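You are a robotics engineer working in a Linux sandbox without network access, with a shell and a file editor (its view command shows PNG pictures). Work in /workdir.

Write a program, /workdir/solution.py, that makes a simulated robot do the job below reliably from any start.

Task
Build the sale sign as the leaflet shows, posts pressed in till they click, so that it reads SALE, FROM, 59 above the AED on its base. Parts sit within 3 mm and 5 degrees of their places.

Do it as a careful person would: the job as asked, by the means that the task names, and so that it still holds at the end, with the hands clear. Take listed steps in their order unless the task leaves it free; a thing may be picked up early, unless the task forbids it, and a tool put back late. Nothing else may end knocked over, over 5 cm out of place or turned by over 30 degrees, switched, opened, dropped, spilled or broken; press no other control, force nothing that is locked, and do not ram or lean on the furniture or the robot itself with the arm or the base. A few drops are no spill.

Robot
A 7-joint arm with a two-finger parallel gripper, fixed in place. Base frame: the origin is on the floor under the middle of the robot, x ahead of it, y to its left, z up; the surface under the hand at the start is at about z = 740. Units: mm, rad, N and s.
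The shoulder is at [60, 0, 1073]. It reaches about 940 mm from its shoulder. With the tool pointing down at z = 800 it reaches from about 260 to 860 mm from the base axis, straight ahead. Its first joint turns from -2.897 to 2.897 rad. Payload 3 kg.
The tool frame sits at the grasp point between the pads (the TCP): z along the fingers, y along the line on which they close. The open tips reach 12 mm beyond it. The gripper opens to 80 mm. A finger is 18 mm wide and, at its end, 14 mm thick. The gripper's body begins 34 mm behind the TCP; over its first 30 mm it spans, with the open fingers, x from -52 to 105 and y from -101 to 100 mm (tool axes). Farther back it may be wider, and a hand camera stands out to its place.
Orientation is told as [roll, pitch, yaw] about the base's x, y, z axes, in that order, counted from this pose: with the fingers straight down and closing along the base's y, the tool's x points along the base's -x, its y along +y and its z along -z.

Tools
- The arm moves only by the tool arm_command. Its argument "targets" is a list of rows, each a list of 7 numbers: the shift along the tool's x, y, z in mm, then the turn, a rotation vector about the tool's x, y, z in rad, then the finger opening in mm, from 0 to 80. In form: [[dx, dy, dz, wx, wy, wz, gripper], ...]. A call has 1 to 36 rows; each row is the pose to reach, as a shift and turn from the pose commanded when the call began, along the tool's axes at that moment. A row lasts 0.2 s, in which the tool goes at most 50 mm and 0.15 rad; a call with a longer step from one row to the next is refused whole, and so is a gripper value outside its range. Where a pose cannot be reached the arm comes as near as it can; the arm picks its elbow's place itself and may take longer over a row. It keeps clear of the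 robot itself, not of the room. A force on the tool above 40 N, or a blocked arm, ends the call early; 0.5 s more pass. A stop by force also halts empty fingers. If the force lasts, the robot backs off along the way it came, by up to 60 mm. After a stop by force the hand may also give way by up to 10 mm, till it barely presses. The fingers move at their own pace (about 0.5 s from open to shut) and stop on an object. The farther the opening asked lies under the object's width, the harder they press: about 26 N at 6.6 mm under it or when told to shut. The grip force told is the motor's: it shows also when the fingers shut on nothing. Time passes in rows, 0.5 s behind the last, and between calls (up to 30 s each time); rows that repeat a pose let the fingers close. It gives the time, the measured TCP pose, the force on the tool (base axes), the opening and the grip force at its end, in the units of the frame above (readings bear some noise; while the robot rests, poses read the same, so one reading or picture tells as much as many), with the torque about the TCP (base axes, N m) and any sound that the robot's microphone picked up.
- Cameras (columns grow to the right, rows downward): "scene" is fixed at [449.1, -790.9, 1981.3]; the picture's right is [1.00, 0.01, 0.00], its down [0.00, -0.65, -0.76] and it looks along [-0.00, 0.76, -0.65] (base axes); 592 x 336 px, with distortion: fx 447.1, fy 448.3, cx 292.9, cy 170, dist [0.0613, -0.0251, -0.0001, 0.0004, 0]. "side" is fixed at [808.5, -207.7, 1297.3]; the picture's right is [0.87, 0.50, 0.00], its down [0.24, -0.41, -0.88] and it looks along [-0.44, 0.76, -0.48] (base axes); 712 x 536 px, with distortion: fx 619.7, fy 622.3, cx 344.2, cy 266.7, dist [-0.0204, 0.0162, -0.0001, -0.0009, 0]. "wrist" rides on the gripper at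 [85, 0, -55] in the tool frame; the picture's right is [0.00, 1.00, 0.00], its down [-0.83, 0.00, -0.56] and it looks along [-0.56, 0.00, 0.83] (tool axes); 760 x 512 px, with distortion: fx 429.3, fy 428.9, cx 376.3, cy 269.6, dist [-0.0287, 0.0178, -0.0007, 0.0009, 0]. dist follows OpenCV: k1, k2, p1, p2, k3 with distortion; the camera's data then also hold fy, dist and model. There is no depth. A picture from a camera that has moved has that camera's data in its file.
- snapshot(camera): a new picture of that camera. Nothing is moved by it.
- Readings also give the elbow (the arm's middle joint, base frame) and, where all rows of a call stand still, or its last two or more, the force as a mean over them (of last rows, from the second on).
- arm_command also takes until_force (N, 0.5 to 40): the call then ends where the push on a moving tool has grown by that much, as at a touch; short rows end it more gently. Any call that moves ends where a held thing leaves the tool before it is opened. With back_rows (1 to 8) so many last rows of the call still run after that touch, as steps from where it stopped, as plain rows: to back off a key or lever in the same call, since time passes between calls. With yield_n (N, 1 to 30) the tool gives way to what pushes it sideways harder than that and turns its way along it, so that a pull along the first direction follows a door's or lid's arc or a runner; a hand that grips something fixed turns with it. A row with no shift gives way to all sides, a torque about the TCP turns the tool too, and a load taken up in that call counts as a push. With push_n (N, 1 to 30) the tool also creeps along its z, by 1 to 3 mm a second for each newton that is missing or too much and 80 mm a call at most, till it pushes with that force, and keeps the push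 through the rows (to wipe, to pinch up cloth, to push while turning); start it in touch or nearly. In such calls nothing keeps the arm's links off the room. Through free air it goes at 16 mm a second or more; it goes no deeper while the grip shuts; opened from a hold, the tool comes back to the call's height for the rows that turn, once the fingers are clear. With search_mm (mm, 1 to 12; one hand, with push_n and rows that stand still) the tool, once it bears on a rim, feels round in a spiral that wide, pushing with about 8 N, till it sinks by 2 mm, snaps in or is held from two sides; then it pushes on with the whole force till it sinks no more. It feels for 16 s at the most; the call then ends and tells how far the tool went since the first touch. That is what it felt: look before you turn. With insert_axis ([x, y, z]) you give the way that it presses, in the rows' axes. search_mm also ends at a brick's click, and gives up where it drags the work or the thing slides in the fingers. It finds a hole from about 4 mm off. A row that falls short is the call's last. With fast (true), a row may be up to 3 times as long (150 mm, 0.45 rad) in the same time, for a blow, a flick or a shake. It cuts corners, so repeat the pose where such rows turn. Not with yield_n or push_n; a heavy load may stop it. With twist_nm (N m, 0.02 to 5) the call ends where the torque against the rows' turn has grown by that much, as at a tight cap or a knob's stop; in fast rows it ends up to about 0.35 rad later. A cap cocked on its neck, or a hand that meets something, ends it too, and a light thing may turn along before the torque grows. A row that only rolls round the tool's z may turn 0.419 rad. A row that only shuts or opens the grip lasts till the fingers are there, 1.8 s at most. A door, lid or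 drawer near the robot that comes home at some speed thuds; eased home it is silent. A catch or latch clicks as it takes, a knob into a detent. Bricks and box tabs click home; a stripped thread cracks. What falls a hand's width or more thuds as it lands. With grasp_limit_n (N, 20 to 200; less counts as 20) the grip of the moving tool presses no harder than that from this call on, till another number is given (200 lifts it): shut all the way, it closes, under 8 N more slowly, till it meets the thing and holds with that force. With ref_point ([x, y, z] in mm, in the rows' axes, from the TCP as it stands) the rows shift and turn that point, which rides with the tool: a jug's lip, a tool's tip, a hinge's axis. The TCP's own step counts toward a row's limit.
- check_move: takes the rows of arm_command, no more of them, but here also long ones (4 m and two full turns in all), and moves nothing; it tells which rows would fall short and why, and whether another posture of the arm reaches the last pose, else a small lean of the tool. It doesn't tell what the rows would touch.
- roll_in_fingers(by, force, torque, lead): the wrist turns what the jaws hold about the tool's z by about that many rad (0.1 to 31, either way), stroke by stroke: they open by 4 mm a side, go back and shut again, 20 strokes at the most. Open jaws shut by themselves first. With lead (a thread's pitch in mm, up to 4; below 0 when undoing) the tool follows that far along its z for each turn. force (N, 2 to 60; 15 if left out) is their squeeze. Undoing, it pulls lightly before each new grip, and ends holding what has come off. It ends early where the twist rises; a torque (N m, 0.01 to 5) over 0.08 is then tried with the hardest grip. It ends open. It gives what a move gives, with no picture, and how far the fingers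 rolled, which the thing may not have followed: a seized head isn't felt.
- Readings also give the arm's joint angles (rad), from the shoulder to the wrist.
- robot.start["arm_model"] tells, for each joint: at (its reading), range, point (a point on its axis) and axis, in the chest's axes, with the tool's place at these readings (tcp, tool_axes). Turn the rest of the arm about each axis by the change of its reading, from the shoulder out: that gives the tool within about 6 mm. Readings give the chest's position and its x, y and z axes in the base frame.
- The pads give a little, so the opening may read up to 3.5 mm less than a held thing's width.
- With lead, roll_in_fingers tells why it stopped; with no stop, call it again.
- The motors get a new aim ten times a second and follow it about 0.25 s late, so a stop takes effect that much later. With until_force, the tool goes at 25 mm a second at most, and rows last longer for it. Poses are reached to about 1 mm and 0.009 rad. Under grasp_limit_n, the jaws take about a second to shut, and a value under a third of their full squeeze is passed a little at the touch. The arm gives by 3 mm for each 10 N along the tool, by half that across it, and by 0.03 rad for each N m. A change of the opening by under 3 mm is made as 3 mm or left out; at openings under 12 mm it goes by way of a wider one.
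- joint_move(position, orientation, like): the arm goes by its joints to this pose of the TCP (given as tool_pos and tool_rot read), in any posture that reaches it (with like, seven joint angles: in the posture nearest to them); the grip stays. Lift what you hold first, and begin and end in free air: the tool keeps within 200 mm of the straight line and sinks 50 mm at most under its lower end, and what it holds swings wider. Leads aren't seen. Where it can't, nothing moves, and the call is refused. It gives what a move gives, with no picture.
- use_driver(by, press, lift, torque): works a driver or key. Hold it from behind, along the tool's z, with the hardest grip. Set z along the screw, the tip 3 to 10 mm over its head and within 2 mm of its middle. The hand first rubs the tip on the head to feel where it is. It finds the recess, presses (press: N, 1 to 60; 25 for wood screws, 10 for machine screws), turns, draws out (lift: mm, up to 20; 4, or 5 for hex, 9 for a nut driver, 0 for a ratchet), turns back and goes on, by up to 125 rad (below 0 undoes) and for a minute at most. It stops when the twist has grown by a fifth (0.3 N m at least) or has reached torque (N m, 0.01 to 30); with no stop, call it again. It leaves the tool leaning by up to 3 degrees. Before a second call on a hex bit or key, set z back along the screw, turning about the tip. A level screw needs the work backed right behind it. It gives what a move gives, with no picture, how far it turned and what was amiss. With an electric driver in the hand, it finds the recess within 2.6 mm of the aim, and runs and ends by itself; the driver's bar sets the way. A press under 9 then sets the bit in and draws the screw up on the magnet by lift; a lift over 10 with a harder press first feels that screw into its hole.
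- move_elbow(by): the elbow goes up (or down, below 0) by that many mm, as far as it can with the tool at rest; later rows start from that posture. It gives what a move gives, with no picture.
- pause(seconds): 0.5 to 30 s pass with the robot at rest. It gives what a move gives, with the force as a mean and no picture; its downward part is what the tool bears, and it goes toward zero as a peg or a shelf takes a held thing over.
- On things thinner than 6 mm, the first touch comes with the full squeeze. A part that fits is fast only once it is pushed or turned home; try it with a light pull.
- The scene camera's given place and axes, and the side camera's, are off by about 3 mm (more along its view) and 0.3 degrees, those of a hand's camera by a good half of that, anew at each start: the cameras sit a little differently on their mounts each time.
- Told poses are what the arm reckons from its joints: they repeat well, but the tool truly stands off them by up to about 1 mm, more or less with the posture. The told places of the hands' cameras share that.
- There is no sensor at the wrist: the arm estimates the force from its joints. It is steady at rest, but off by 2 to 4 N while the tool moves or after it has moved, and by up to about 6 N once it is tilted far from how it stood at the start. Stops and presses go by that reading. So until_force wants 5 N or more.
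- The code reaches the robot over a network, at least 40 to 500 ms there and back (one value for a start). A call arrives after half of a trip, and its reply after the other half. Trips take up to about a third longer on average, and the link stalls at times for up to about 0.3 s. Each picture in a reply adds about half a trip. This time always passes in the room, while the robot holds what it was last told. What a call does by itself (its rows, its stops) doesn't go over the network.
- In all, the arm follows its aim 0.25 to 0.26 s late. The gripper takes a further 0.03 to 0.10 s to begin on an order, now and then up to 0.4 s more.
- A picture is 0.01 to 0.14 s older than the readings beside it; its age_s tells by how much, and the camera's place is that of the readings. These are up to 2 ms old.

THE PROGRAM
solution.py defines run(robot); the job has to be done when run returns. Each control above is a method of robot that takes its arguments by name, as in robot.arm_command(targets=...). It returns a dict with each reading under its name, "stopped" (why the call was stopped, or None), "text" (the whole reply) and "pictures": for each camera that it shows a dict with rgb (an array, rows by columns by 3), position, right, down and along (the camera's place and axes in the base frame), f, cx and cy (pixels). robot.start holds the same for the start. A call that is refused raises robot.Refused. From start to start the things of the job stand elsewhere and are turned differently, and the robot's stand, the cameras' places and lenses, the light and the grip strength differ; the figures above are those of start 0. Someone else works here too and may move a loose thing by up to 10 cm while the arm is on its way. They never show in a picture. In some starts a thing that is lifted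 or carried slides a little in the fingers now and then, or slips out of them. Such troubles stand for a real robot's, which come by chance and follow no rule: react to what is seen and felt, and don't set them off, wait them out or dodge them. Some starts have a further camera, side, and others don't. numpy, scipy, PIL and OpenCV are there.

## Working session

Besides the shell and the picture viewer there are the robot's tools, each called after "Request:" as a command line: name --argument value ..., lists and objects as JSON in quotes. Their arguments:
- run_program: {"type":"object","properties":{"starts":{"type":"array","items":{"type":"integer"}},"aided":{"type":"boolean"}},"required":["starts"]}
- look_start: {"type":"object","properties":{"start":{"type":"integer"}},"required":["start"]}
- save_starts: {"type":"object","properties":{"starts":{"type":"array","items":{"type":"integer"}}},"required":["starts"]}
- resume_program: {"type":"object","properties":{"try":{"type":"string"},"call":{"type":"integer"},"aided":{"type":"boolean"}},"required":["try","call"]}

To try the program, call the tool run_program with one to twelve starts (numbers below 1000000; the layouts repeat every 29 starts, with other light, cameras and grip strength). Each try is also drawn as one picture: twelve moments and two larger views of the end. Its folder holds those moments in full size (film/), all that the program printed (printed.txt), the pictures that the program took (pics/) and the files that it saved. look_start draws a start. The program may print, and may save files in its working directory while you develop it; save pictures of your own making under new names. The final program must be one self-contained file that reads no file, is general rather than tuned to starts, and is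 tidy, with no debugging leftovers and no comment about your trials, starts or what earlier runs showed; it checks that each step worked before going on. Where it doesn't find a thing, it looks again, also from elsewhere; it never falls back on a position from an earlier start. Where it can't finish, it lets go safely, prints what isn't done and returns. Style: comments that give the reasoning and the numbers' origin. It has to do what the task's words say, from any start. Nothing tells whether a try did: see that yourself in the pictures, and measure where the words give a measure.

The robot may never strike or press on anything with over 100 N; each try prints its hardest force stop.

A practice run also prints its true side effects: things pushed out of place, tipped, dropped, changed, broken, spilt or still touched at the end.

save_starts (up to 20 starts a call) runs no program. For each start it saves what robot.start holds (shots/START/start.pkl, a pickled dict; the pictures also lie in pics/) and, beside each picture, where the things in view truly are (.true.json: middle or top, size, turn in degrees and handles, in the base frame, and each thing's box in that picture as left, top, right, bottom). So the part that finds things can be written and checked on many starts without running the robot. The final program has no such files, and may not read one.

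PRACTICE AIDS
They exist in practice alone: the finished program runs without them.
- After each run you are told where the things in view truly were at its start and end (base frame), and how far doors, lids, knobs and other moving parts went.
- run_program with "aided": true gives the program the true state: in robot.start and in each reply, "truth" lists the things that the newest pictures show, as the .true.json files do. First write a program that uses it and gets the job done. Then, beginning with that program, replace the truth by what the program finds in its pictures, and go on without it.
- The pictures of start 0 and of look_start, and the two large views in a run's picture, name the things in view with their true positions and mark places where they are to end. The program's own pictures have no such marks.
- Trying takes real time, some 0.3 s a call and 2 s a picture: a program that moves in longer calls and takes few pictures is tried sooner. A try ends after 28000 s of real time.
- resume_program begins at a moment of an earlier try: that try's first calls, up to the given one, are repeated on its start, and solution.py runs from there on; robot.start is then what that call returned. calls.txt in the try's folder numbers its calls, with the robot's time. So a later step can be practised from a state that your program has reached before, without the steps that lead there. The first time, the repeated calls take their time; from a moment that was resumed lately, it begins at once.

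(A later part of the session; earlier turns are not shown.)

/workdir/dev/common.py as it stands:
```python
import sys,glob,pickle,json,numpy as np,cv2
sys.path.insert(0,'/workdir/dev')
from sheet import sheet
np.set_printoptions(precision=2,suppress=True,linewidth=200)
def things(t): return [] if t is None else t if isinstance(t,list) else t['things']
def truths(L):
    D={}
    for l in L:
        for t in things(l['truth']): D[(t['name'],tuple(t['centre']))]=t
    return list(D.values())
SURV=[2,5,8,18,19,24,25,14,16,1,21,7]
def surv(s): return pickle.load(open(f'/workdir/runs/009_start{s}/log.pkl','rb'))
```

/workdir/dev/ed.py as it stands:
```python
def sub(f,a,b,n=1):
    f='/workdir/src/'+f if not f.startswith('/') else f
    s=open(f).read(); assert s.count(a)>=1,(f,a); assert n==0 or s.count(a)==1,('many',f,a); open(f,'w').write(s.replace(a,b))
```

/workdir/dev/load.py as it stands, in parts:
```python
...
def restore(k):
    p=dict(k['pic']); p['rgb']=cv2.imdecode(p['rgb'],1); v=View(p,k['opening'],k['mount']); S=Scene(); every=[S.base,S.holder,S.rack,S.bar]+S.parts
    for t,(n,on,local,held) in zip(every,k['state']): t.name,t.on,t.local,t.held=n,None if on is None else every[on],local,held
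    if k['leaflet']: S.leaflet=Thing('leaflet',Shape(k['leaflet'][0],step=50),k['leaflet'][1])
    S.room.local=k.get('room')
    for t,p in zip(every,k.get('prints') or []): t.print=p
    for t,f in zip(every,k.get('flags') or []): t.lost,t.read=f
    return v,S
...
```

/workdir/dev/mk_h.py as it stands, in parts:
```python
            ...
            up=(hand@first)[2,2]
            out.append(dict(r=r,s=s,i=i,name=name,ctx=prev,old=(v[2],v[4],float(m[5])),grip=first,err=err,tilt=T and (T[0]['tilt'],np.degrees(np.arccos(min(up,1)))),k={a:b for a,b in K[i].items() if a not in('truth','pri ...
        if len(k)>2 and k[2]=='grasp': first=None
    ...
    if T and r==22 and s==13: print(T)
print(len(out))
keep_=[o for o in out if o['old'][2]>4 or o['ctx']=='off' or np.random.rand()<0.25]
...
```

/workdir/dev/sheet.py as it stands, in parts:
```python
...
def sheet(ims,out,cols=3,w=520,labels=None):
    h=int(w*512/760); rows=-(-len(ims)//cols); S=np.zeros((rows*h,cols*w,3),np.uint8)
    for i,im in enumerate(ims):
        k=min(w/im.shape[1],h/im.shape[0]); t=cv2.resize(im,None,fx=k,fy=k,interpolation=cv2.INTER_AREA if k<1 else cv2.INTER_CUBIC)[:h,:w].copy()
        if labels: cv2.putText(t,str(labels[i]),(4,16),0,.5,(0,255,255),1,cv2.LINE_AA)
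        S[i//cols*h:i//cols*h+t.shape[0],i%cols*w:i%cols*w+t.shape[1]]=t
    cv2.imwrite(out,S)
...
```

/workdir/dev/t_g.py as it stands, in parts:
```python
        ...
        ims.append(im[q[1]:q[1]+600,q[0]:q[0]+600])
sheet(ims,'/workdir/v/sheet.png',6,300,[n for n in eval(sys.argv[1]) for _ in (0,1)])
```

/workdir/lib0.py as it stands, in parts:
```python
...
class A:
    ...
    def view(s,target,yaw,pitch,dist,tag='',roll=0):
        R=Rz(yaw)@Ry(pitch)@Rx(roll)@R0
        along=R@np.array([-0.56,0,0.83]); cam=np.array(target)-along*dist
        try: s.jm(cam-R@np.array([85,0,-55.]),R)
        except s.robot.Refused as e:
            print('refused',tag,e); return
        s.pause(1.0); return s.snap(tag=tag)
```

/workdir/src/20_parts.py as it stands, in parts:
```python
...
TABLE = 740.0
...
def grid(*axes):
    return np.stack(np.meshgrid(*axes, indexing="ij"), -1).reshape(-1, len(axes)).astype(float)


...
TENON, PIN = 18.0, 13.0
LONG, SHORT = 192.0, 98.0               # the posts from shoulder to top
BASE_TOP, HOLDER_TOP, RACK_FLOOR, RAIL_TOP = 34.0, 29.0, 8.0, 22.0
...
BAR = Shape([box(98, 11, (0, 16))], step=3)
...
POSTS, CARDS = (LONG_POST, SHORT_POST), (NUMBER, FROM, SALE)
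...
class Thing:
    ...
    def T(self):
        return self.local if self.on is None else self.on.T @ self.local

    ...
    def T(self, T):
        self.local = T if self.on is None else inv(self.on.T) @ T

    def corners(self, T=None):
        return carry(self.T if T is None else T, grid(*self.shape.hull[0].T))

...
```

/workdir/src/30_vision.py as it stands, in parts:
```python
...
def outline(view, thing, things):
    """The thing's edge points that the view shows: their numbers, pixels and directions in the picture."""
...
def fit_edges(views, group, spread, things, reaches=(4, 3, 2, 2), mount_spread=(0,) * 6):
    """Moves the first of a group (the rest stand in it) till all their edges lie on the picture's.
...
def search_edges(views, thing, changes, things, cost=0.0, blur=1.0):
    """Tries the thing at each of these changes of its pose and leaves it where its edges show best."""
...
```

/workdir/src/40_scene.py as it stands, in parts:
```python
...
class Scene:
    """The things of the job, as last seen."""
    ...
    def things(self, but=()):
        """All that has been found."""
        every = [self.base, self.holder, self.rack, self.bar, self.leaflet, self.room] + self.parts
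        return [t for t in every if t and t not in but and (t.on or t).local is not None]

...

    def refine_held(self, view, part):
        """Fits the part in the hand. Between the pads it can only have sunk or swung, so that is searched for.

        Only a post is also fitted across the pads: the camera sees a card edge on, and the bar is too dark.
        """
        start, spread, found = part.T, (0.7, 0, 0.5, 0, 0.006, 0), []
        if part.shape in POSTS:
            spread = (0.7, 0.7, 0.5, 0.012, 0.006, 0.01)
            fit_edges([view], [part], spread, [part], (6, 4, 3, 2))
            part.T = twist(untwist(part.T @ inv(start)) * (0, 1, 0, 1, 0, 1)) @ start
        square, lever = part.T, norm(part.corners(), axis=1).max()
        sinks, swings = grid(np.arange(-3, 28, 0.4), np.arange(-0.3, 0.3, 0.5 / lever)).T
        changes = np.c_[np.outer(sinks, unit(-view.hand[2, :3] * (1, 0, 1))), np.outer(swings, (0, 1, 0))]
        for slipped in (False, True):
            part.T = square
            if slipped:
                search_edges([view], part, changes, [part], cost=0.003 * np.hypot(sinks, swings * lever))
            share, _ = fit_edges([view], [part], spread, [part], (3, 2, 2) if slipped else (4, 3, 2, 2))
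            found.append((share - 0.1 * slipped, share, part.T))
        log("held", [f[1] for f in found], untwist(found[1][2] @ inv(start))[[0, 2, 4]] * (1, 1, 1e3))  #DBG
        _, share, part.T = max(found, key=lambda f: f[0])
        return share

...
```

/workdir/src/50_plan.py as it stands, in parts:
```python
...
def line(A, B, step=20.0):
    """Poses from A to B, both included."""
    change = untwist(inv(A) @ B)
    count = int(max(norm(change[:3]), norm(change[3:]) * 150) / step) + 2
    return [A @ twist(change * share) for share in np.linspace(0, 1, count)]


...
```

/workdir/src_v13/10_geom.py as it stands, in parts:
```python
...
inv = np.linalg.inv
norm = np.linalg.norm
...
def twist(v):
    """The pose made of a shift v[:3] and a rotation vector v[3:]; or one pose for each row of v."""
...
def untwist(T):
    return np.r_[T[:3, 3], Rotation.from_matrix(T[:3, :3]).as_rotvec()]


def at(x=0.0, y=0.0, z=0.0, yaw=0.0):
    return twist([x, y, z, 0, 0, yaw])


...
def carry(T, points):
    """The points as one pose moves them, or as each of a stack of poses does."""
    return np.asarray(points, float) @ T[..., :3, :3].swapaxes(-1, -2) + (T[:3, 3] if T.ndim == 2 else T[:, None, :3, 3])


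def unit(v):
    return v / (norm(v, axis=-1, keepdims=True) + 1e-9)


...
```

```bash
cd /workdir/dev; cat > t_h.py <<'E'
from load import *
H=pickle.load(open('/workdir/cases/held.pk','rb'))
def trial(o):
    v,S=restore(o['k']); part=next(t for t in S.things() if t.held); part.T=o['grip']
    share=S.refine_held(v,part,*([o['ctx']=='off'] if NEW else []))
    d=untwist(part.T@inv(o['grip'])); moved=norm((part.corners()-part.corners(o['grip']))[:,::2],axis=1).max()
    c=(part.shape.low+part.shape.high)/2
    return share,d[2],d[4]*1e3,moved,(carry(part.T,c)-carry(o['grip'],c))[::2]
NEW=len(sys.argv)>1 and sys.argv[1]=='new'
res=[]
for o in H:
    res.append(trial(o))
pickle.dump(res,open('/tmp/held_%s.pk'%('new' if NEW else 'old'),'wb'))
E
cat > t_h2.py <<'E'
from load import *
H=pickle.load(open('/workdir/cases/held.pk','rb')); A=pickle.load(open('/tmp/held_old.pk','rb')); B=pickle.load(open('/tmp/held_new.pk','rb')) if len(sys.argv)>1 else A
np.set_printoptions(precision=1,suppress=True)
bad=[0,0]; n=0
for j,(o,a,b) in enumerate(zip(H,A,B)):
    if o['err'] is not None:
        e=[norm(x[4]-o['err'][::2]) for x in (a,b)]; n+=1
        for k in (0,1): bad[k]+=e[k]>2.7
        show=e[1]>2.7
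    else: show=b[3]>5; e=None
    if show: print(j,o['r'],o['s'],o['i'],o['name'],o['ctx'],'old',np.array(a[1:3]),'new %.2f'%b[0],np.array(b[1:3]),'mid',b[4],'true',None if e is None else o['err'][::2],o['tilt'] and np.round(o['tilt']))
print(n,bad)
E
time python t_h.py; python t_h2.py | tail -130 | cut -c1-150
```

```text
59 23 13 173 SALE off old [ 0.1 -0.4] new 0.25 [ 0.1 -0.4] mid [-0.3  0.1] true [4.2 4.1] [ 1. 15.]
61 23 13 176 SALE off old [  -2.5 -124.5] new 0.33 [  -2.5 -124.5] mid [-2.4 -4.5] true [4.8 3.9] [ 3. 12.]
76 23 14 154 SALE off old [ 5.5 64.2] new 0.58 [ 5.5 64.2] mid [1.1 6.3] true [-0.1  1.6] [0. 0.]
88 23 15 112 9 off old [ -2.9 -63.8] new 0.82 [ -2.9 -63.8] mid [-2.5 -3.3] true [-2.1  0.3] [0. 1.]
96 23 15 225 top bar off old [-0.4  6.2] new 0.59 [-0.4  6.2] mid [-0.7 -0.2] true [-2.   3.3] [178.   1.]
113 23 16 168 FROM off old [ 5.3 64.7] new 0.60 [ 5.3 64.7] mid [1.  6.3] true [1.3 0.6] [0. 0.]
115 23 16 208 SALE off old [ -3.  -77.9] new 0.59 [ -3.  -77.9] mid [-1.1 -4.2] true [-0.2  0.2] [0. 0.]
124 23 18 63 FROM grasp old [  0.9 -72.1] new 0.57 [  0.9 -72.1] mid [-0.6  2.4] true [ 0.6 -0.9] [93. 90.]
126 23 19 16 first long post grasp old [ 0.1 -5.8] new 0.57 [ 0.1 -5.8] mid [-0.7  0.1] true [-3.2  1.4] [1. 0.]
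136 23 19 98 SALE grasp old [-0.2  5.8] new 0.42 [-0.2  5.8] mid [0.6 0.1] true [3.9 0.3] [0. 0.]
137 23 19 101 SALE off old [ 1.9 81.9] new 0.39 [ 1.9 81.9] mid [1.9 6.6] true [ 3.5 -0.4] [0. 0.]
178 23 28 55 SALE off old [ 1.3 75. ] new 0.56 [ 1.3 75. ] mid [1.6 5.5] true [ 0.7 -0.1] [0. 0.]
182 25 10 36 9 grasp old [   1.4 -289.9] new 0.46 [   1.4 -289.9] mid [-11.9   1.1] true [ 1.7 11.5] [0. 1.]
191 25 13 25 second long post grasp old [12.4 11.3] new 0.61 [12.4 11.3] mid [ 0.8 12.4] true [ 0.1 23.5] [0. 0.]
209 25 16 99 SALE off old [ -3.1 -63.8] new 0.70 [ -3.1 -63.8] mid [-1.2 -5.4] true [-1.4  0.4] [0. 0.]
215 25 16 119 SALE off old [ -3.1 -60.9] new 0.70 [ -3.1 -60.9] mid [-1.3 -5.3] true [-1.7  0.6] [0. 0.]
230 25 18 102 SALE off old [ 1.1 63.4] new 0.63 [ 1.1 63.4] mid [1.1 4.7] true [0.2 1.4] [0. 0.]
231 25 18 103 SALE off old [ -1.  -14.6] new 0.75 [ -1.  -14.6] mid [-0.1 -1.8] true [-0.6  1.6] [4. 4.]
233 25 18 106 SALE down old [  -2.6 -189.9] new 0.71 [  -2.6 -189.9] mid [ -2.6 -13.7] true [-1.8 -2.2] [8. 4.]
234 25 18 118 SALE grasp old [-0.   0.3] new 0.36 [-0.   0.3] mid [-1.1 -0. ] true [-0.6  2.9] [90. 90.]
241 25 21 45 9 grasp old [   2.5 -197.8] new 0.76 [   2.5 -197.8] mid [-8.4  0.8] true [-0.3  9.4] [0. 0.]
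244 25 21 96 9 off old [ -1.2 -53.6] new 0.81 [ -1.2 -53.6] mid [-1.8 -1.6] true [0.8 0.4] [0. 0.]
248 25 21 104 FROM grasp old [-0.2  4.3] new 0.68 [-0.2  4.3] mid [-0.2 -0.2] true [0.3 9.3] [6. 0.]
254 25 21 166 SALE off old [ -3.1 -63.7] new 0.72 [ -3.1 -63.7] mid [-1.  -5.4] true [-0.6  0.6] [0. 0.]
257 25 21 170 SALE off old [ -3.1 -64.7] new 0.68 [ -3.1 -64.7] mid [-1.1 -5.4] true [-1.4  0.7] [0. 0.]
270 25 26 64 FROM off old [  0.1 150.7] new 0.63 [  0.1 150.7] mid [2.2 2.1] true [-0.3  0.1] [0. 0.]
272 25 26 74 SALE off old [ 0.5 62.1] new 0.64 [ 0.5 62.1] mid [1.4 4.1] true [-0.7 -1.4] [0. 0.]
277 25 26 87 SALE off old [ 2.1 84.6] new 0.69 [ 2.1 84.6] mid [1.8 6.9] true [-0.4  0.5] [1. 1.]
282 25 26 100 SALE off old [ 2.8 75.6] new 0.65 [ 2.8 75.6] mid [1.6 7.1] true [-0.2 -0. ] [0. 1.]
284 25 26 103 SALE off old [  3.7 124.7] new 0.62 [  3.7 124.7] mid [ 3.2 10.7] true [-0.1  0.3] [5. 4.]
285 25 26 119 SALE off old [ -1.9 -51.7] new 0.77 [ -1.9 -51.7] mid [-0.9 -2.7] true [1.3 0.9] [1. 0.]
288 25 26 123 SALE off old [ -1.9 -53. ] new 0.75 [ -1.9 -53. ] mid [-1.  -2.7] true [1.6 0.9] [1. 0.]
290 25 26 125 SALE off old [-2.9 -9.2] new 0.91 [-2.9 -9.2] mid [ 1.3 -3.1] true [1.4 1.3] [26. 26.]
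296 25 26 144 SALE off old [ -3.3 -50.3] new 0.77 [ -3.3 -50.3] mid [-0.8 -4.1] true [0.6 0.3] [0. 0.]
299 25 26 160 SALE off old [ -2.9 -51.8] new 0.79 [ -2.9 -51.8] mid [-0.9 -3.7] true [1.4 0.9] [0. 0.]
322 26 11 24 first long post grasp old [-0.1  2.6] new 1.00 [-0.1  2.6] mid [ 0.  -0.1] true [-3.   0.7] [0. 0.]
328 26 20 24 first long post grasp old [  0.6 -45.4] new 1.00 [  0.6 -45.4] mid [-1.3  2.9] true [-6.6  0. ] [178.   0.]
329 26 20 29 first long post press old [0.  3.6] new 1.00 [0.  3.6] mid [ 0.1 -0.2] true [-5.  -1.1] [ 72. 107.]
334 26 25 43 short post grasp old [  0.  -46.6] new 0.64 [  0.  -46.6] mid [ 2.6 -1.3] true [3.3 1.9] [1. 0.]
346 27 0 72 FROM off old [ 4.8 74.6] new 0.67 [ 4.8 74.6] mid [1.1 5.9] true [0.9 0.2] [0. 0.]
348 27 0 113 SALE off old [ -3.2 -51.8] new 0.61 [ -3.2 -51.8] mid [-1.1 -4. ] true [ 1.9 -0.2] [0. 0.]
359 27 10 49 FROM off old [ 23.  104.2] new 0.38 [ 23.  104.2] mid [ 5.3 24.5] true [-0.7  0. ] [12. 10.]
366 27 12 44 5 grasp old [  7.7 -35.1] new 0.19 [  7.7 -35.1] mid [-0.3  7. ] true [-664.1  742. ] [90. 90.]
385 27 5 73 FROM off old [  1.7 190.7] new 0.63 [  1.7 190.7] mid [2.8 4.3] true [1.  0.1] [0. 0.]
388 27 5 77 FROM off old [ 3.9 68.6] new 0.64 [ 3.9 68.6] mid [1.1 4.9] true [ 0.9 -0.1] [1. 1.]
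394 27 6 18 short post grasp old [-0.2 -1.8] new 0.75 [-0.2 -1.8] mid [ 0.3 -0.2] true [-2.6  0.7] [0. 0.]
396 27 6 53 5 off old [ -1.8 -58.3] new 0.72 [ -1.8 -58.3] mid [-2.5 -2.1] true [ 0.2 -0.1] [0. 0.]
403 27 6 99 SALE off old [ -1.1 -46.2] new 0.58 [ -1.1 -46.2] mid [-0.6 -2.9] true [1.  0.6] [0. 1.]
405 27 6 113 top bar grasp old [-0.4  2.3] new 0.33 [-0.4  2.3] mid [-0.7 -0.3] true [-0.7  5.1] [6. 0.]
406 27 6 118 top bar off old [-0.2 -0.6] new 0.55 [-0.2 -0.6] mid [-0.2 -0.2] true [-0.6  2.6] [1. 0.]
411 28 40 45 FROM off old [ 2.6 41. ] new 0.40 [ 2.6 41. ] mid [0.4 3.3] true None []
421 28 41 39 9 off old [ -2.6 -67.2] new 0.76 [ -2.6 -67.2] mid [-3.5 -1.6] true None []
422 28 41 48 FROM off old [ -3.3 -29.6] new 0.70 [ -3.3 -29.6] mid [-0.2 -3.7] true None []
425 28 41 58 SALE off old [  2.2 107.6] new 0.66 [  2.2 107.6] mid [2.2 8.2] true None []
434 28 42 57 SALE off old [ 0.9 60.1] new 0.59 [ 0.9 60.1] mid [1.2 4.3] true None []
437 28 42 61 SALE off old [ 0.5 53.5] new 0.54 [ 0.5 53.5] mid [1.3 3.6] true None []
440 28 42 72 SALE off old [ 0.6 44. ] new 0.60 [ 0.6 44. ] mid [1.2 3.1] true None []
453 28 43 44 9 off old [ -2.4 -36.7] new 0.70 [ -2.4 -36.7] mid [-1.9 -2.2] true None []
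455 28 43 47 9 off old [ -3.  -46.9] new 0.71 [ -3.  -46.9] mid [-2.2 -2.8] true None []
457 28 43 54 9 down old [ -2.2 -54.2] new 0.69 [ -2.2 -54.2] mid [-2.6 -1.9] true None []
464 28 43 76 9 off old [ -3.  -69.6] new 0.65 [ -3.  -69.6] mid [-3.1 -3.5] true None []
479 28 44 53 FROM off old [  1.4 215.3] new 0.60 [  1.4 215.3] mid [3.1 4.6] true None []
491 28 45 46 9 off old [ -3.2 -69.6] new 0.93 [ -3.2 -69.6] mid [-2.9 -3.6] true None []
496 28 45 71 SALE off old [ 2.3 89. ] new 0.73 [ 2.3 89. ] mid [1.7 7.4] true None []
503 28 46 40 9 grasp old [10.  2.] new 0.46 [10.  2.] mid [ 0.1 10. ] true None []
506 28 46 61 SALE off old [ 2.2 81. ] new 0.66 [ 2.2 81. ] mid [1.4 6.7] true None []
507 28 46 66 top bar grasp old [  2.8 159.8] new 0.60 [  2.8 159.8] mid [1.9 6.9] true None []
511 28 47 32 5 grasp old [10.9 -4.4] new 0.65 [10.9 -4.4] mid [-0.  10.9] true None []
515 28 47 52 9 off old [ -2.  -55.8] new 0.30 [ -2.  -55.8] mid [-2.3 -2.3] true None []
518 28 47 84 FROM off old [ 2.1 96. ] new 0.38 [ 2.1 96. ] mid [1.8 7.4] true None []
528 28 48 46 9 off old [ -1.9 -56.3] new 0.69 [ -1.9 -56.3] mid [-2.2 -2.2] true None []
529 28 48 53 FROM off old [ 5. 63.] new 0.58 [ 5. 63.] mid [0.9 5.9] true None []
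532 28 48 62 SALE off old [ 1.4 51.4] new 0.58 [ 1.4 51.4] mid [0.8 4.3] true None []
535 28 48 66 SALE off old [ 1.5 62.3] new 0.61 [ 1.5 62.3] mid [1.3 5. ] true None []
551 28 49 63 SALE off old [ -0.6 -44.5] new 0.75 [ -0.6 -44.5] mid [-1.  -3.2] true None []
553 28 49 75 SALE grasp old [ 25.4 -50.3] new 0.44 [ 25.4 -50.3] mid [-0.9 22.5] true None []
555 28 49 81 SALE grasp old [ 26.2 -38.1] new 0.58 [ 26.2 -38.1] mid [-0.7 24. ] true None []
559 28 49 147 top bar grasp old [ -2.5 -19.9] new 0.57 [ -2.5 -19.9] mid [-0.2 -3.1] true None []
560 28 49 157 top bar grasp old [  2.2 121.7] new 0.77 [  2.2 121.7] mid [0.5 5.5] true None []
561 28 49 160 top bar off old [-3.  42.4] new 0.33 [-3.  42.4] mid [-0.2 -1.8] true None []
567 28 50 61 SALE off old [  -3.1 -163.1] new 0.64 [  -3.1 -163.1] mid [ -2.9 -12.6] true None []
572 28 51 45 9 off old [ -3.3 -84.2] new 0.72 [ -3.3 -84.2] mid [-3.2 -3.8] true None []
580 28 51 70 SALE grasp old [ 27.9 -39.6] new 0.53 [ 27.9 -39.6] mid [-0.5 25.6] true None []
582 28 51 76 SALE grasp old [ 25.5 -40.8] new 0.40 [ 25.5 -40.8] mid [-0.5 23.1] true None []
583 28 51 79 SALE grasp old [4.4 6. ] new 0.33 [4.4 6. ] mid [-0.2  4.8] true None []
584 28 51 80 SALE grasp old [  22.8 -257.3] new 0.78 [  22.8 -257.3] mid [-2.6  7.5] true None []
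585 28 51 81 SALE grasp old [ 18.1 101.1] new 0.60 [ 18.1 101.1] mid [-2.3 23.8] true None []
407 [np.int64(50), np.int64(50)]
real	0m48.267s
user	0m49.018s
sys	0m0.665s
```

```bash
cd /workdir/dev; cat > t_h3.py <<'E'
from load import *
H=pickle.load(open('/workdir/cases/held.pk','rb'))
ims=[]
for j in map(int,sys.argv[1:]):
    o=H[j]; v,S=restore(o['k']); part=next(t for t in S.things() if t.held); part.T=o['grip']
    im=cv2.resize(v.lens['rgb'][:,:,::-1],None,fx=2,fy=2,interpolation=cv2.INTER_CUBIC)
    im=(255*(im/im[100:900,690:810].max())**0.8).clip(0,255).astype(np.uint8)
    i,p,w=outline(v,part,S.things()); al=part.shape.along[i]@part.T[1,:3]
    for a in p[abs(al)>0.9][::4]: 
        y=int(a[1]*2+.5); x=int(v.lens['cx']*2); cv2.line(im,(x-60,y),(x-35,y),(0,255,0),1)
    x=int(v.lens['cx']*2); im=im[:980,x-62:x+62].copy(); cv2.putText(im,str(j),(2,16),0,.55,(0,255,255),1); cv2.putText(im,o['name'],(2,36),0,.55,(0,255,255),1); ims.append(im)
cv2.imwrite('/workdir/v/sheet.png',np.hstack(ims))
E
python t_h3.py 182 241 248 503 511 209 244 270 284 346 385 421 425 479 567
```

```text
(no output)
```

View /workdir/v/sheet.png

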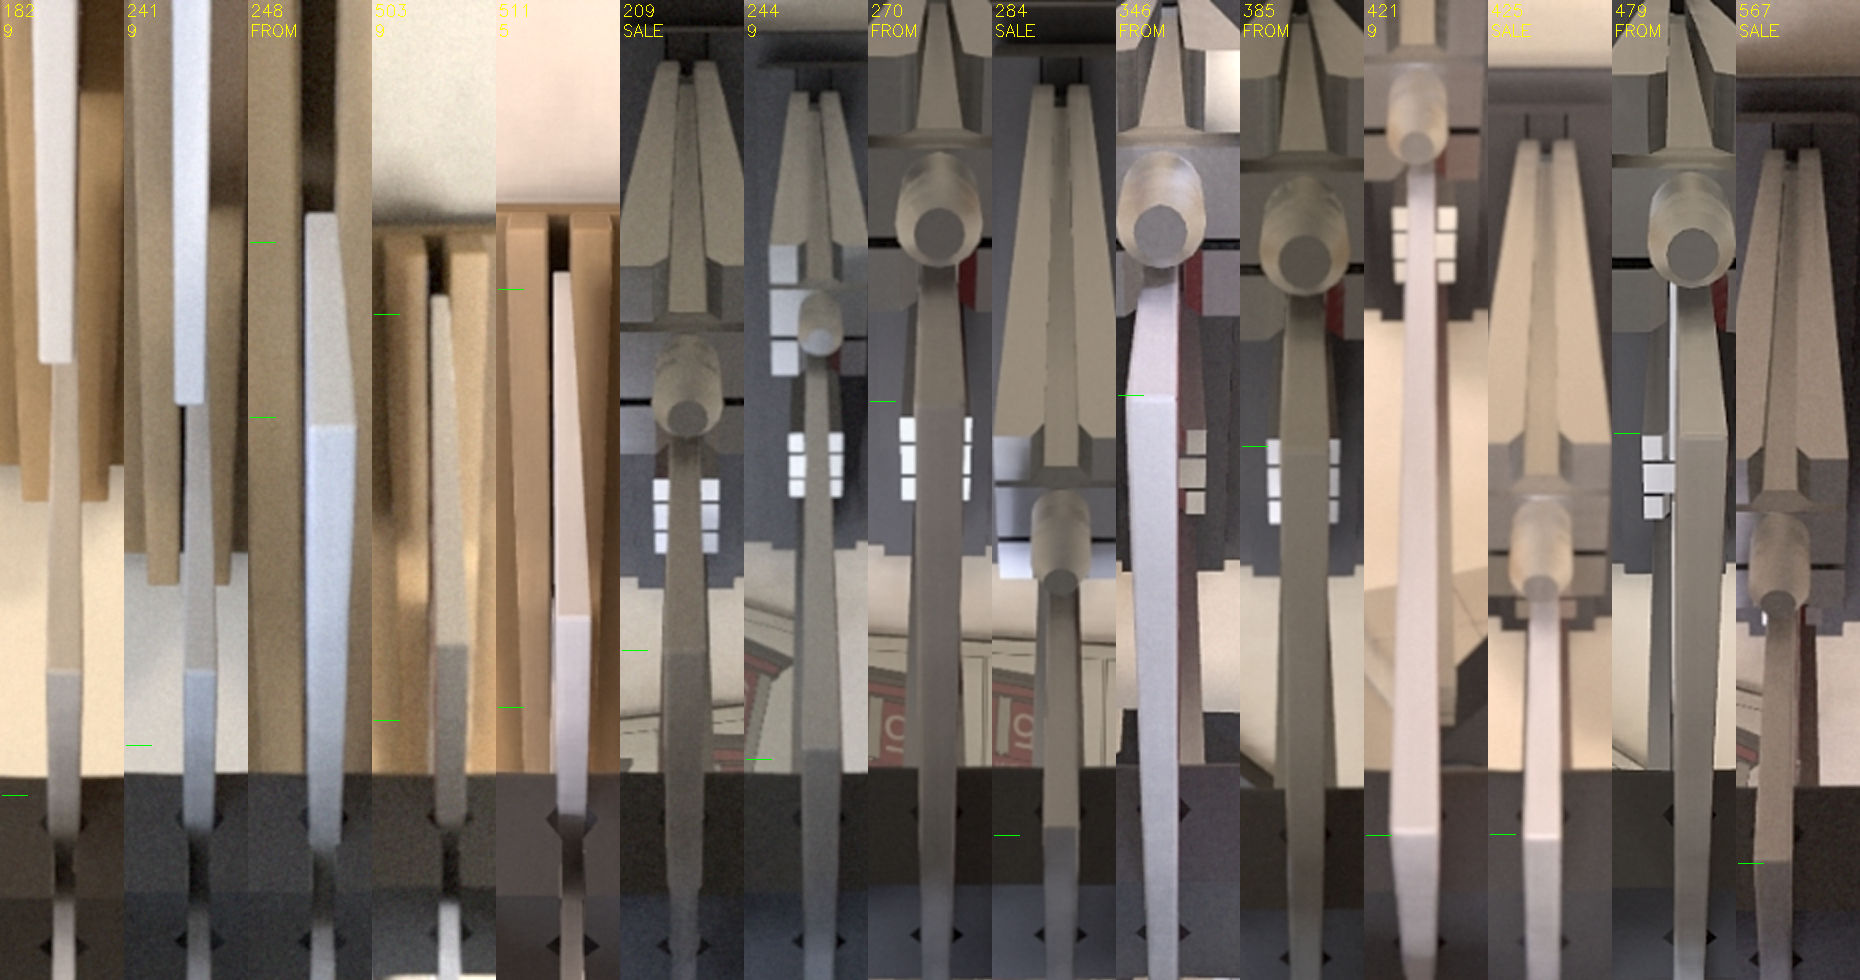

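```bash
cd /workdir/dev; cat > e.py <<'E'
from ed import sub
sub('40_scene','''    def refine_held(self, view, part):
        """Fits the part in the hand. Between the pads it can only have sunk or swung, so that is searched for.

        Only a post is also fitted across the pads: the camera sees a card edge on, and the bar is too dark.
        """
        start, spread, found = part.T, (0.7, 0, 0.5, 0, 0.006, 0), []
        if part.shape in POSTS:
            spread = (0.7, 0.7, 0.5, 0.012, 0.006, 0.01)
            fit_edges([view], [part], spread, [part], (6, 4, 3, 2))
''','''    def refine_held(self, view, part, probed=False):
        """Fits the part in the hand. Between the pads it can only have sunk or swung, so that is searched for;
        if it was just probed into its place, it can only have swung, by the depth of that.

        Only a post is also fitted across the pads: the camera sees a card edge on, and the bar is too dark.
        """
        start, spread, found, things = part.T, (0.7, 0, 0.5, 0, 0.006, 0), [], self.things()
        if part.shape in POSTS:
            spread = (0.7, 0.7, 0.5, 0.012, 0.006, 0.01)
            fit_edges([view], [part], spread, things, (6, 4, 3, 2))
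''')
sub('40_scene','''        changes = np.c_[np.outer(sinks''','''        if probed:
            ends = abs(part.corners()[:, 0])
            swings = np.arange(-10 / ends.min(), 10 / ends.min(), 0.5 / lever)
            swings = swings[(np.outer(swings, part.corners()[:, 0]).max(1) < 10)]
            sinks = 0 * swings
        changes = np.c_[np.outer(sinks''')
sub('40_scene','''search_edges([view], part, changes, [part], cost=0.003''','''search_edges([view], part, changes, things, cost=0.003''')
sub('40_scene','''share, _ = fit_edges([view], [part], spread, [part], (3, 2, 2)''','''share, _ = fit_edges([view], [part], spread, things, (3, 2, 2)''')
E
python e.py; cat ed.py; sed -i "s/\*(\[o\['ctx'\]=='off'\] if NEW else \[\])/*([o['ctx']=='off' and sys.argv[2]=='p' and PROBED(o)] if NEW else [])/" t_h.py; sed -i "2a PROBED=lambda o: probed(o)" t_h.py; cat >> load.py <<'E'
def probed(o):
    v,S=restore(o['k']); part=next(t for t in S.things() if t.held)
    return carry(v.hand@o['grip'],part.shape.skin)[:,2].min()<TABLE+BASE_TOP+LONG+(PIN if part.shape is BAR else 0)-2 and part.shape not in POSTS and norm((v.hand[:2,3]-S.base.T[:2,3]))<110
E
python t_h.py new n; python t_h2.py 1 | cut -c1-150
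```

```text
def sub(f,a,b,n=1):
    f='/workdir/src/'+f if not f.startswith('/') else f
    s=open(f).read(); assert s.count(a)>=1,(f,a); assert n==0 or s.count(a)==1,('many',f,a); open(f,'w').write(s.replace(a,b))Traceback (most recent call last):
  File "/workdir/dev/e.py", line 2, in <module>
    sub('40_scene','''    def refine_held(self, view, part):
    ~~~^^^^^^^^^^^^^^^^^^^^^^^^^^^^^^^^^^^^^^^^^^^^^^^^^^^^^
            """Fits the part in the hand. Between the pads it can only have sunk or swung, so that is searched for.
            ^^^^^^^^^^^^^^^^^^^^^^^^^^^^^^^^^^^^^^^^^^^^^^^^^^^^^^^^^^^^^^^^^^^^^^^^^^^^^^^^^^^^^^^^^^^^^^^^^^^^^^^
    ...<16 lines>...
                fit_edges([view], [part], spread, things, (6, 4, 3, 2))
                ^^^^^^^^^^^^^^^^^^^^^^^^^^^^^^^^^^^^^^^^^^^^^^^^^^^^^^^
    ''')
    ^^^^
  File "/workdir/dev/ed.py", line 3, in sub
    s=open(f).read(); assert s.count(a)>=1,(f,a); assert n==0 or s.count(a)==1,('many',f,a); open(f,'w').write(s.replace(a,b))
      ~~~~^^^
FileNotFoundError: [Errno 2] No such file or directory: '/workdir/src/40_scene'
Traceback (most recent call last):
  File "/workdir/dev/t_h.py", line 13, in <module>
    res.append(trial(o))
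               ~~~~~^^^
  File "/workdir/dev/t_h.py", line 6, in trial
    share=S.refine_held(v,part,*([o['ctx']=='off' and sys.argv[2]=='p' and PROBED(o)] if NEW else []))
TypeError: Scene.refine_held() takes 3 positional arguments but 4 were given
Traceback (most recent call last):
  File "/workdir/dev/t_h2.py", line 2, in <module>
    H=pickle.load(open('/workdir/cases/held.pk','rb')); A=pickle.load(open('/tmp/held_old.pk','rb')); B=pickle.load(open('/tmp/held_new.pk','rb')) if len(sys.argv)>1 else A
                                                                                                                    ~~~~^^^^^^^^^^^^^^^^^^^^^^^^^
FileNotFoundError: [Errno 2] No such file or directory: '/tmp/held_new.pk'
```

```bash
cd /workdir/dev; sed -i "s#f='/workdir/src/'+f if#f='/workdir/src/'+f+('' if f.endswith('.py') else '.py') if#" ed.py; python e.py; python t_h.py new n; python t_h2.py 1 | cut -c1-150
```

```text
59 23 13 173 SALE off old [ 0.1 -0.4] new 0.30 [ 0.1 -0.4] mid [-0.3  0.1] true [4.2 4.1] [ 1. 15.]
96 23 15 225 top bar off old [-0.4  6.2] new 0.59 [-0.4  6.2] mid [-0.7 -0.2] true [-2.   3.3] [178.   1.]
124 23 18 63 FROM grasp old [  0.9 -72.1] new 0.57 [  0.9 -72.1] mid [-0.6  2.4] true [ 0.6 -0.9] [93. 90.]
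126 23 19 16 first long post grasp old [ 0.1 -5.8] new 0.57 [ 0.1 -5.8] mid [-0.7  0.1] true [-3.2  1.4] [1. 0.]
131 23 19 43 9 off old [0.1 1. ] new 0.56 [ -2.5 -49. ] mid [-1.8 -2.7] true [2.6 0.1] [0. 0.]
136 23 19 98 SALE grasp old [-0.2  5.8] new 0.42 [-0.2  5.8] mid [0.6 0.1] true [3.9 0.3] [0. 0.]
137 23 19 101 SALE off old [ 1.9 81.9] new 0.35 [ 0. -0.] mid [0. 0.] true [ 3.5 -0.4] [0. 0.]
156 23 27 44 9 FORCED old [ 8.1 16.8] new 0.82 [  6.1 -35.3] mid [-1.3  6. ] true [1.  7.9] [0. 1.]
182 25 10 36 9 grasp old [   1.4 -289.9] new 0.22 [ 0.1 -0.6] mid [-0.1  0.1] true [ 1.7 11.5] [0. 1.]
191 25 13 25 second long post grasp old [12.4 11.3] new 0.61 [12.4 11.3] mid [ 0.8 12.4] true [ 0.1 23.5] [0. 0.]
217 25 16 122 SALE off old [-0.   1.2] new 0.72 [ -3.  -24.8] mid [-0.  -3.9] true [-1.6  1.2] [4. 4.]
218 25 16 123 SALE down old [-0.1  0.3] new 0.60 [-1.8 -3.9] mid [ 0.2 -2. ] true [-0.9  1.5] [4. 3.]
228 25 18 72 FROM off old [ 0.2 -1.9] new 0.48 [ -2.7 -43.6] mid [-0.7 -3.4] true [1.2 1. ] [0. 0.]
231 25 18 103 SALE off old [ -1.  -14.6] new 0.75 [ -1.  -14.6] mid [-0.1 -1.8] true [-0.6  1.6] [4. 4.]
233 25 18 106 SALE down old [  -2.6 -189.9] new 0.55 [ 0.1 -0.3] mid [-0.1  0. ] true [-1.8 -2.2] [8. 4.]
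234 25 18 118 SALE grasp old [-0.   0.3] new 0.36 [-0.   0.3] mid [-1.1 -0. ] true [-0.6  2.9] [90. 90.]
241 25 21 45 9 grasp old [   2.5 -197.8] new 0.85 [  6.5 -71.9] mid [-2.8  6.1] true [-0.3  9.4] [0. 0.]
248 25 21 104 FROM grasp old [-0.2  4.3] new 0.68 [-0.2  4.3] mid [-0.2 -0.2] true [0.3 9.3] [6. 0.]
285 25 26 119 SALE off old [ -1.9 -51.7] new 0.80 [ -3.2 -57.7] mid [-0.6 -4. ] true [1.3 0.9] [1. 0.]
290 25 26 125 SALE off old [-2.9 -9.2] new 0.91 [-2.9 -9.2] mid [ 1.3 -3.1] true [1.4 1.3] [26. 26.]
322 26 11 24 first long post grasp old [-0.1  2.6] new 1.00 [-0.1  2.6] mid [ 0.  -0.1] true [-3.   0.7] [0. 0.]
328 26 20 24 first long post grasp old [  0.6 -45.4] new 1.00 [  0.6 -45.4] mid [-1.3  2.9] true [-6.6  0. ] [178.   0.]
329 26 20 29 first long post press old [0.  3.6] new 1.00 [0.  3.6] mid [ 0.1 -0.2] true [-5.  -1.1] [ 72. 107.]
334 26 25 43 short post grasp old [  0.  -46.6] new 0.64 [  0.  -46.6] mid [ 2.6 -1.3] true [3.3 1.9] [1. 0.]
356 27 10 39 9 off old [ 0.  -3.6] new 0.46 [ -2.  -56.3] mid [-2.6 -2.3] true [-0.6  0.6] [0. 0.]
366 27 12 44 5 grasp old [  7.7 -35.1] new 0.19 [  7.7 -35.1] mid [-0.3  7. ] true [-664.1  742. ] [90. 90.]
385 27 5 73 FROM off old [  1.7 190.7] new 0.70 [ -2.5 -13.9] mid [ 0.1 -2.7] true [1.  0.1] [0. 0.]
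388 27 5 77 FROM off old [ 3.9 68.6] new 0.80 [ -3.2 -24.3] mid [-0.1 -3.6] true [ 0.9 -0.1] [1. 1.]
394 27 6 18 short post grasp old [-0.2 -1.8] new 0.75 [-0.2 -1.8] mid [ 0.3 -0.2] true [-2.6  0.7] [0. 0.]
403 27 6 99 SALE off old [ -1.1 -46.2] new 0.51 [ -1.2 -45.8] mid [-0.6 -2.8] true [1.  0.6] [0. 1.]
405 27 6 113 top bar grasp old [-0.4  2.3] new 0.33 [-0.4  2.3] mid [-0.7 -0.3] true [-0.7  5.1] [6. 0.]
406 27 6 118 top bar off old [-0.2 -0.6] new 0.55 [-0.2 -0.6] mid [-0.2 -0.2] true [-0.6  2.6] [1. 0.]
453 28 43 44 9 off old [ -2.4 -36.7] new 0.65 [ -2.8 -48.6] mid [-2.6 -2.5] true None []
503 28 46 40 9 grasp old [10.  2.] new 0.46 [10.  2.] mid [ 0.1 10. ] true None []
507 28 46 66 top bar grasp old [  2.8 159.8] new 0.60 [  2.8 159.8] mid [1.9 6.9] true None []
511 28 47 32 5 grasp old [10.9 -4.4] new 0.65 [10.9 -4.4] mid [-0.  10.9] true None []
553 28 49 75 SALE grasp old [ 25.4 -50.3] new 0.45 [ 25.4 -50.3] mid [-0.9 22.5] true None []
555 28 49 81 SALE grasp old [ 26.2 -38.1] new 0.58 [ 26.2 -38.1] mid [-0.7 24. ] true None []
559 28 49 147 top bar grasp old [ -2.5 -19.9] new 0.57 [ -2.5 -19.9] mid [-0.2 -3.1] true None []
560 28 49 157 top bar grasp old [  2.2 121.7] new 0.77 [  2.2 121.7] mid [0.5 5.5] true None []
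561 28 49 160 top bar off old [-3.  42.4] new 0.33 [-3.  42.4] mid [-0.2 -1.8] true None []
580 28 51 70 SALE grasp old [ 27.9 -39.6] new 0.53 [ 27.9 -39.6] mid [-0.5 25.6] true None []
582 28 51 76 SALE grasp old [ 25.5 -40.8] new 0.40 [ 25.5 -40.8] mid [-0.5 23.1] true None []
583 28 51 79 SALE grasp old [4.4 6. ] new 0.33 [4.4 6. ] mid [-0.2  4.8] true None []
584 28 51 80 SALE grasp old [  22.8 -257.3] new 0.78 [  22.8 -257.3] mid [-2.6  7.5] true None []
585 28 51 81 SALE grasp old [ 18.1 101.1] new 0.60 [ 18.1 101.1] mid [-2.3 23.8] true None []
407 [np.int64(50), np.int64(32)]
```

```bash
cd /workdir/dev; sed -i "s/old=(v\[2\],v\[4\],float(m\[5\]))/side=v[1] if shape not in POSTS else 0,old=(v[2],v[4],float(m[5]))/; s/^print(len(out))/print(len(out)); np.random.seed(0)/; s/<0.25\]/<0.5]/" mk_h.py; python mk_h.py >/dev/null; sed -i "s/part.T=o\['grip'\]$/part.T=at(y=o['side'])@o['grip']/" t_h.py
cat > e.py <<'E'
from ed import sub
sub('40_scene','''        sinks, swings = grid(np.arange(-3, 28, 0.4), np.arange(-0.3, 0.3, 0.5 / lever)).T
        if probed:
            ends = abs(part.corners()[:, 0])
            swings = np.arange(-10 / ends.min(), 10 / ends.min(), 0.5 / lever)
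            swings = swings[(np.outer(swings, part.corners()[:, 0]).max(1) < 10)]
            sinks = 0 * swings
        changes = np.c_[np.outer(sinks, unit(-view.hand[2, :3] * (1, 0, 1))), np.outer(swings, (0, 1, 0))]
''','''        down = unit(-view.hand[2, :3] * (1, 0, 1))
        sinks, swings = grid([0] if probed else np.arange(-0.4, 28, 0.4), np.arange(-0.3, 0.3, 0.5 / lever)).T
        changes = twist(np.c_[np.outer(sinks, down), np.outer(swings, (0, 1, 0))])
        falls = (carry(changes, part.corners()) - part.corners()) @ down
        likely = falls.min(1) > -10 if probed else falls.mean(1) > sinks - 1      # by its weight, it swings downward
''')
sub('40_scene','''search_edges([view], part, changes, things, cost=0.003 * np.hypot(sinks, swings * lever))''','''search_edges([view], part, changes[likely], things, cost=0.003 * np.hypot(sinks, swings * lever)[likely])''')
E
python e.py; git diff --stat 2>/dev/null; python t_h.py new p; cp /tmp/held_new.pk /tmp/held_old.pk; python t_h2.py 1 | cut -c1-150 | sed 's/old \[[^]]*\] //'
```

```text
107 23 13 173 SALE off new 0.37 [-0.2  1.2] mid [ 0.2 -0.1] true [4.2 4.1] [ 1. 15.]
109 23 13 176 SALE off new 0.35 [-0.1  0.8] mid [ 0.1 -0.1] true [4.8 3.9] [ 3. 12.]
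121 23 14 75 FROM grasp new 0.83 [3.9 4.7] mid [0.  3.7] true [-0.7  6.6] [4. 4.]
127 23 14 140 SALE found new 0.21 [-0.1  0.4] mid [ 0.2 -0.1] true [-21.3 -10.1] [16.  1.]
159 23 15 225 top bar off new 0.53 [-0.3  2.9] mid [-0.7 -0.2] true [-2.   3.3] [178.   1.]
204 23 19 15 first long post grasp new 0.57 [ 0.1 -3.5] mid [-0.4  0.1] true [-3.2  1.8] [0. 1.]
205 23 19 16 first long post grasp new 0.57 [ 0.1 -5.8] mid [-0.7  0.1] true [-3.2  1.4] [1. 0.]
218 23 19 98 SALE grasp new 0.74 [-0.3  6.1] mid [0.7 0.1] true [3.9 0.3] [0. 0.]
219 23 19 99 SALE grasp new 0.72 [-0.2  4.2] mid [0.5 0. ] true [3.5 0.3] [0. 0.]
220 23 19 101 SALE off new 0.74 [-0.   0.1] mid [ 0.1 -0. ] true [ 3.5 -0.4] [0. 0.]
221 23 19 105 top bar grasp new 0.71 [-0.4 -2.8] mid [ 0.1 -0.4] true [ 2.9 -0.5] [0. 0.]
259 23 27 154 SALE found new 0.29 [-0.  -0.2] mid [-0.  0.] true [-15.8   0.9] [12.  1.]
288 25 10 36 9 grasp new 0.85 [  8.9 -56.4] mid [-0.9  9.1] true [ 1.7 11.5] [0. 1.]
299 25 13 25 second long post grasp new 0.68 [12.  17.1] mid [ 1.1 12. ] true [ 0.1 23.5] [0. 0.]
352 25 18 103 SALE off new 0.96 [ -0.4 -19.2] mid [-0.3 -1.5] true [-0.6  1.6] [4. 4.]
354 25 18 106 SALE down new 0.96 [  1.1 -16.6] mid [-0.   0.1] true [-1.8 -2.2] [8. 4.]
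355 25 18 118 SALE grasp new 0.90 [-0.1  0. ] mid [-1.  -0.1] true [-0.6  2.9] [90. 90.]
367 25 21 45 9 grasp new 0.87 [  6.3 -76.6] mid [-3.   5.8] true [-0.3  9.4] [0. 0.]
375 25 21 104 FROM grasp new 0.63 [-0.1  2. ] mid [-0.3 -0.1] true [0.3 9.3] [6. 0.]
380 25 21 145 SALE grasp new 0.55 [ 0.6 23.5] mid [-1.2  1.9] true [4.6 9.8] [90. 90.]
462 26 11 23 first long post grasp new 0.97 [-0.2  2. ] mid [ 0.  -0.2] true [-3.4  0.6] [93. 93.]
463 26 11 24 first long post grasp new 1.00 [-0.1  2.6] mid [ 0.  -0.1] true [-3.   0.7] [0. 0.]
475 26 20 24 first long post grasp new 1.00 [  0.5 -50. ] mid [-1.1  3. ] true [-6.6  0. ] [178.   0.]
476 26 20 25 first long post grasp new 0.98 [  0.5 -52.6] mid [-1.2  3.1] true [-6.5  0.6] [180.   2.]
477 26 20 29 first long post press new 1.00 [0.  3.6] mid [ 0.1 -0.2] true [-5.  -1.1] [ 72. 107.]
489 26 25 43 short post grasp new 0.41 [ 0.1 -0.2] mid [0.2 0.1] true [3.3 1.9] [1. 0.]
500 26 7 58 second long post grasp new 0.50 [ 0.2 -0.5] mid [-0.2  0.2] true [-1.6  6.9] [96. 90.]
548 27 12 44 5 grasp new 0.20 [  7.2 -32.8] mid [-0.3  6.6] true [-664.1  742. ] [90. 90.]
592 27 6 13 first long post grasp new 0.70 [-0.1 -2.9] mid [-0.1 -0.1] true [-2.6  1. ] [0. 0.]
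593 27 6 18 short post grasp new 0.75 [-0.2 -1.8] mid [ 0.3 -0.2] true [-2.6  0.7] [0. 0.]
686 28 43 66 9 off new 0.70 [ 2.  81.7] mid [3.5 2.2] true None []
710 28 44 64 top bar grasp new 0.31 [ 3.1 66.9] mid [0.4 5. ] true None []
725 28 45 51 9 grasp new 0.65 [ 4.1 27.4] mid [1.4 4.2] true None []
740 28 46 40 9 grasp new 0.64 [10.   2.4] mid [ 0.1 10. ] true None []
746 28 46 66 top bar grasp new 0.81 [  3.3 152.5] mid [1.3 7.2] true None []
754 28 47 32 5 grasp new 0.54 [11.  -3.9] mid [-0.1 11. ] true None []
808 28 49 75 SALE grasp new 0.45 [26.8  3.2] mid [ 0. 27.] true None []
809 28 49 78 SALE grasp new 0.43 [4.8 8.3] mid [-0.   5.2] true None []
810 28 49 81 SALE grasp new 0.58 [ 26.8 -16.6] mid [-0.3 25.9] true None []
814 28 49 157 top bar grasp new 0.49 [  2.3 129.1] mid [0.6 5.8] true None []
815 28 49 158 top bar grasp new 0.47 [ -0.2 104.2] mid [0.1 2.7] true None []
816 28 49 160 top bar off new 0.31 [-0.2 90.5] mid [0.3 2.3] true None []
848 28 51 70 SALE grasp new 0.58 [ 27.9 -14.3] mid [ 0.4 27. ] true None []
849 28 51 73 SALE grasp new 0.46 [ 27.3 -15.3] mid [-0.2 26.4] true None []
850 28 51 76 SALE grasp new 0.48 [ 26.1 -15.9] mid [-0.  25.2] true None []
852 28 51 80 SALE grasp new 0.68 [ 5.4 47. ] mid [0.8 8.1] true None []
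853 28 51 81 SALE grasp new 0.60 [18.3 97.6] mid [-2.4 23.8] true None []
611 [np.int64(30), np.int64(30)]
```

```bash
cd /workdir/dev; cat > t_h4.py <<'E'
from load import *
import load
H=pickle.load(open('/workdir/cases/held.pk','rb')); G=[]
load.log=lambda *a: G.append(a)
Scene.refine_held.__globals__['log']=lambda *a: G.append(a)
rows=[]
for j,o in enumerate(H):
    v,S=restore(o['k']); part=next(t for t in S.things() if t.held); part.T=at(y=o['side'])@o['grip']; pr=o['ctx']=='off' and probed(o)
    S.refine_held(v,part,pr); _,sh,d=G[-1]
    lever=norm(part.corners()[:,::2],axis=1).max(); mv=abs(d[1])+abs(d[2])*lever/1e3
    if mv>5 and sh[1]-sh[0]>0.0: rows.append((round(sh[1]-sh[0],2),j,o['r'],o['s'],o['i'],o['name'],o['ctx'],pr,np.round(sh,2),d[1:].round(0),None if o['err'] is None else o['err'][::2].round(0)))
for r in sorted(rows,key=lambda r:r[0]):
    if r[0]<0.16: print(*r)
E
python t_h4.py | cut -c1-120
```

```text
0.01 89 23 13 81 9 grasp False [0.82 0.83] [ 0. 50.] [-0. -1.]
0.04 109 23 13 176 SALE off True [0.35 0.4 ] [-0. 48.] [5. 4.]
0.05 411 25 26 78 SALE off True [0.71 0.76] [-0. 37.] [-0. -1.]
0.06 531 27 10 46 FROM off True [0.38 0.43] [-0. 91.] [ 0. -0.]
0.07 107 23 13 173 SALE off True [0.37 0.44] [-0. 88.] [4. 4.]
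0.07 655 28 42 59 SALE off False [0.76 0.84] [ 2. 99.] None
0.07 747 28 46 79 top bar locate False [0.27 0.34] [ 3. 35.] None
0.08 674 28 43 42 9 grasp False [0.52 0.6 ] [ 1. 51.] None
0.09 375 25 21 104 FROM grasp False [0.63 0.72] [ 6. 90.] [0. 9.]
0.12 710 28 44 64 top bar grasp False [0.19 0.31] [ 3. 67.] None
0.13 809 28 49 78 SALE grasp False [0.3  0.43] [5. 8.] None
0.14 686 28 43 66 9 off False [0.56 0.7 ] [ 2. 82.] None
0.15 421 25 26 103 SALE off True [0.55 0.7 ] [ -0. -40.] [-0.  0.]
0.15 476 26 20 25 first long post grasp False [0.83 0.98] [  0. -53.] [-7.  1.]
0.15 725 28 45 51 9 grasp False [0.5  0.65] [ 4. 27.] None
```

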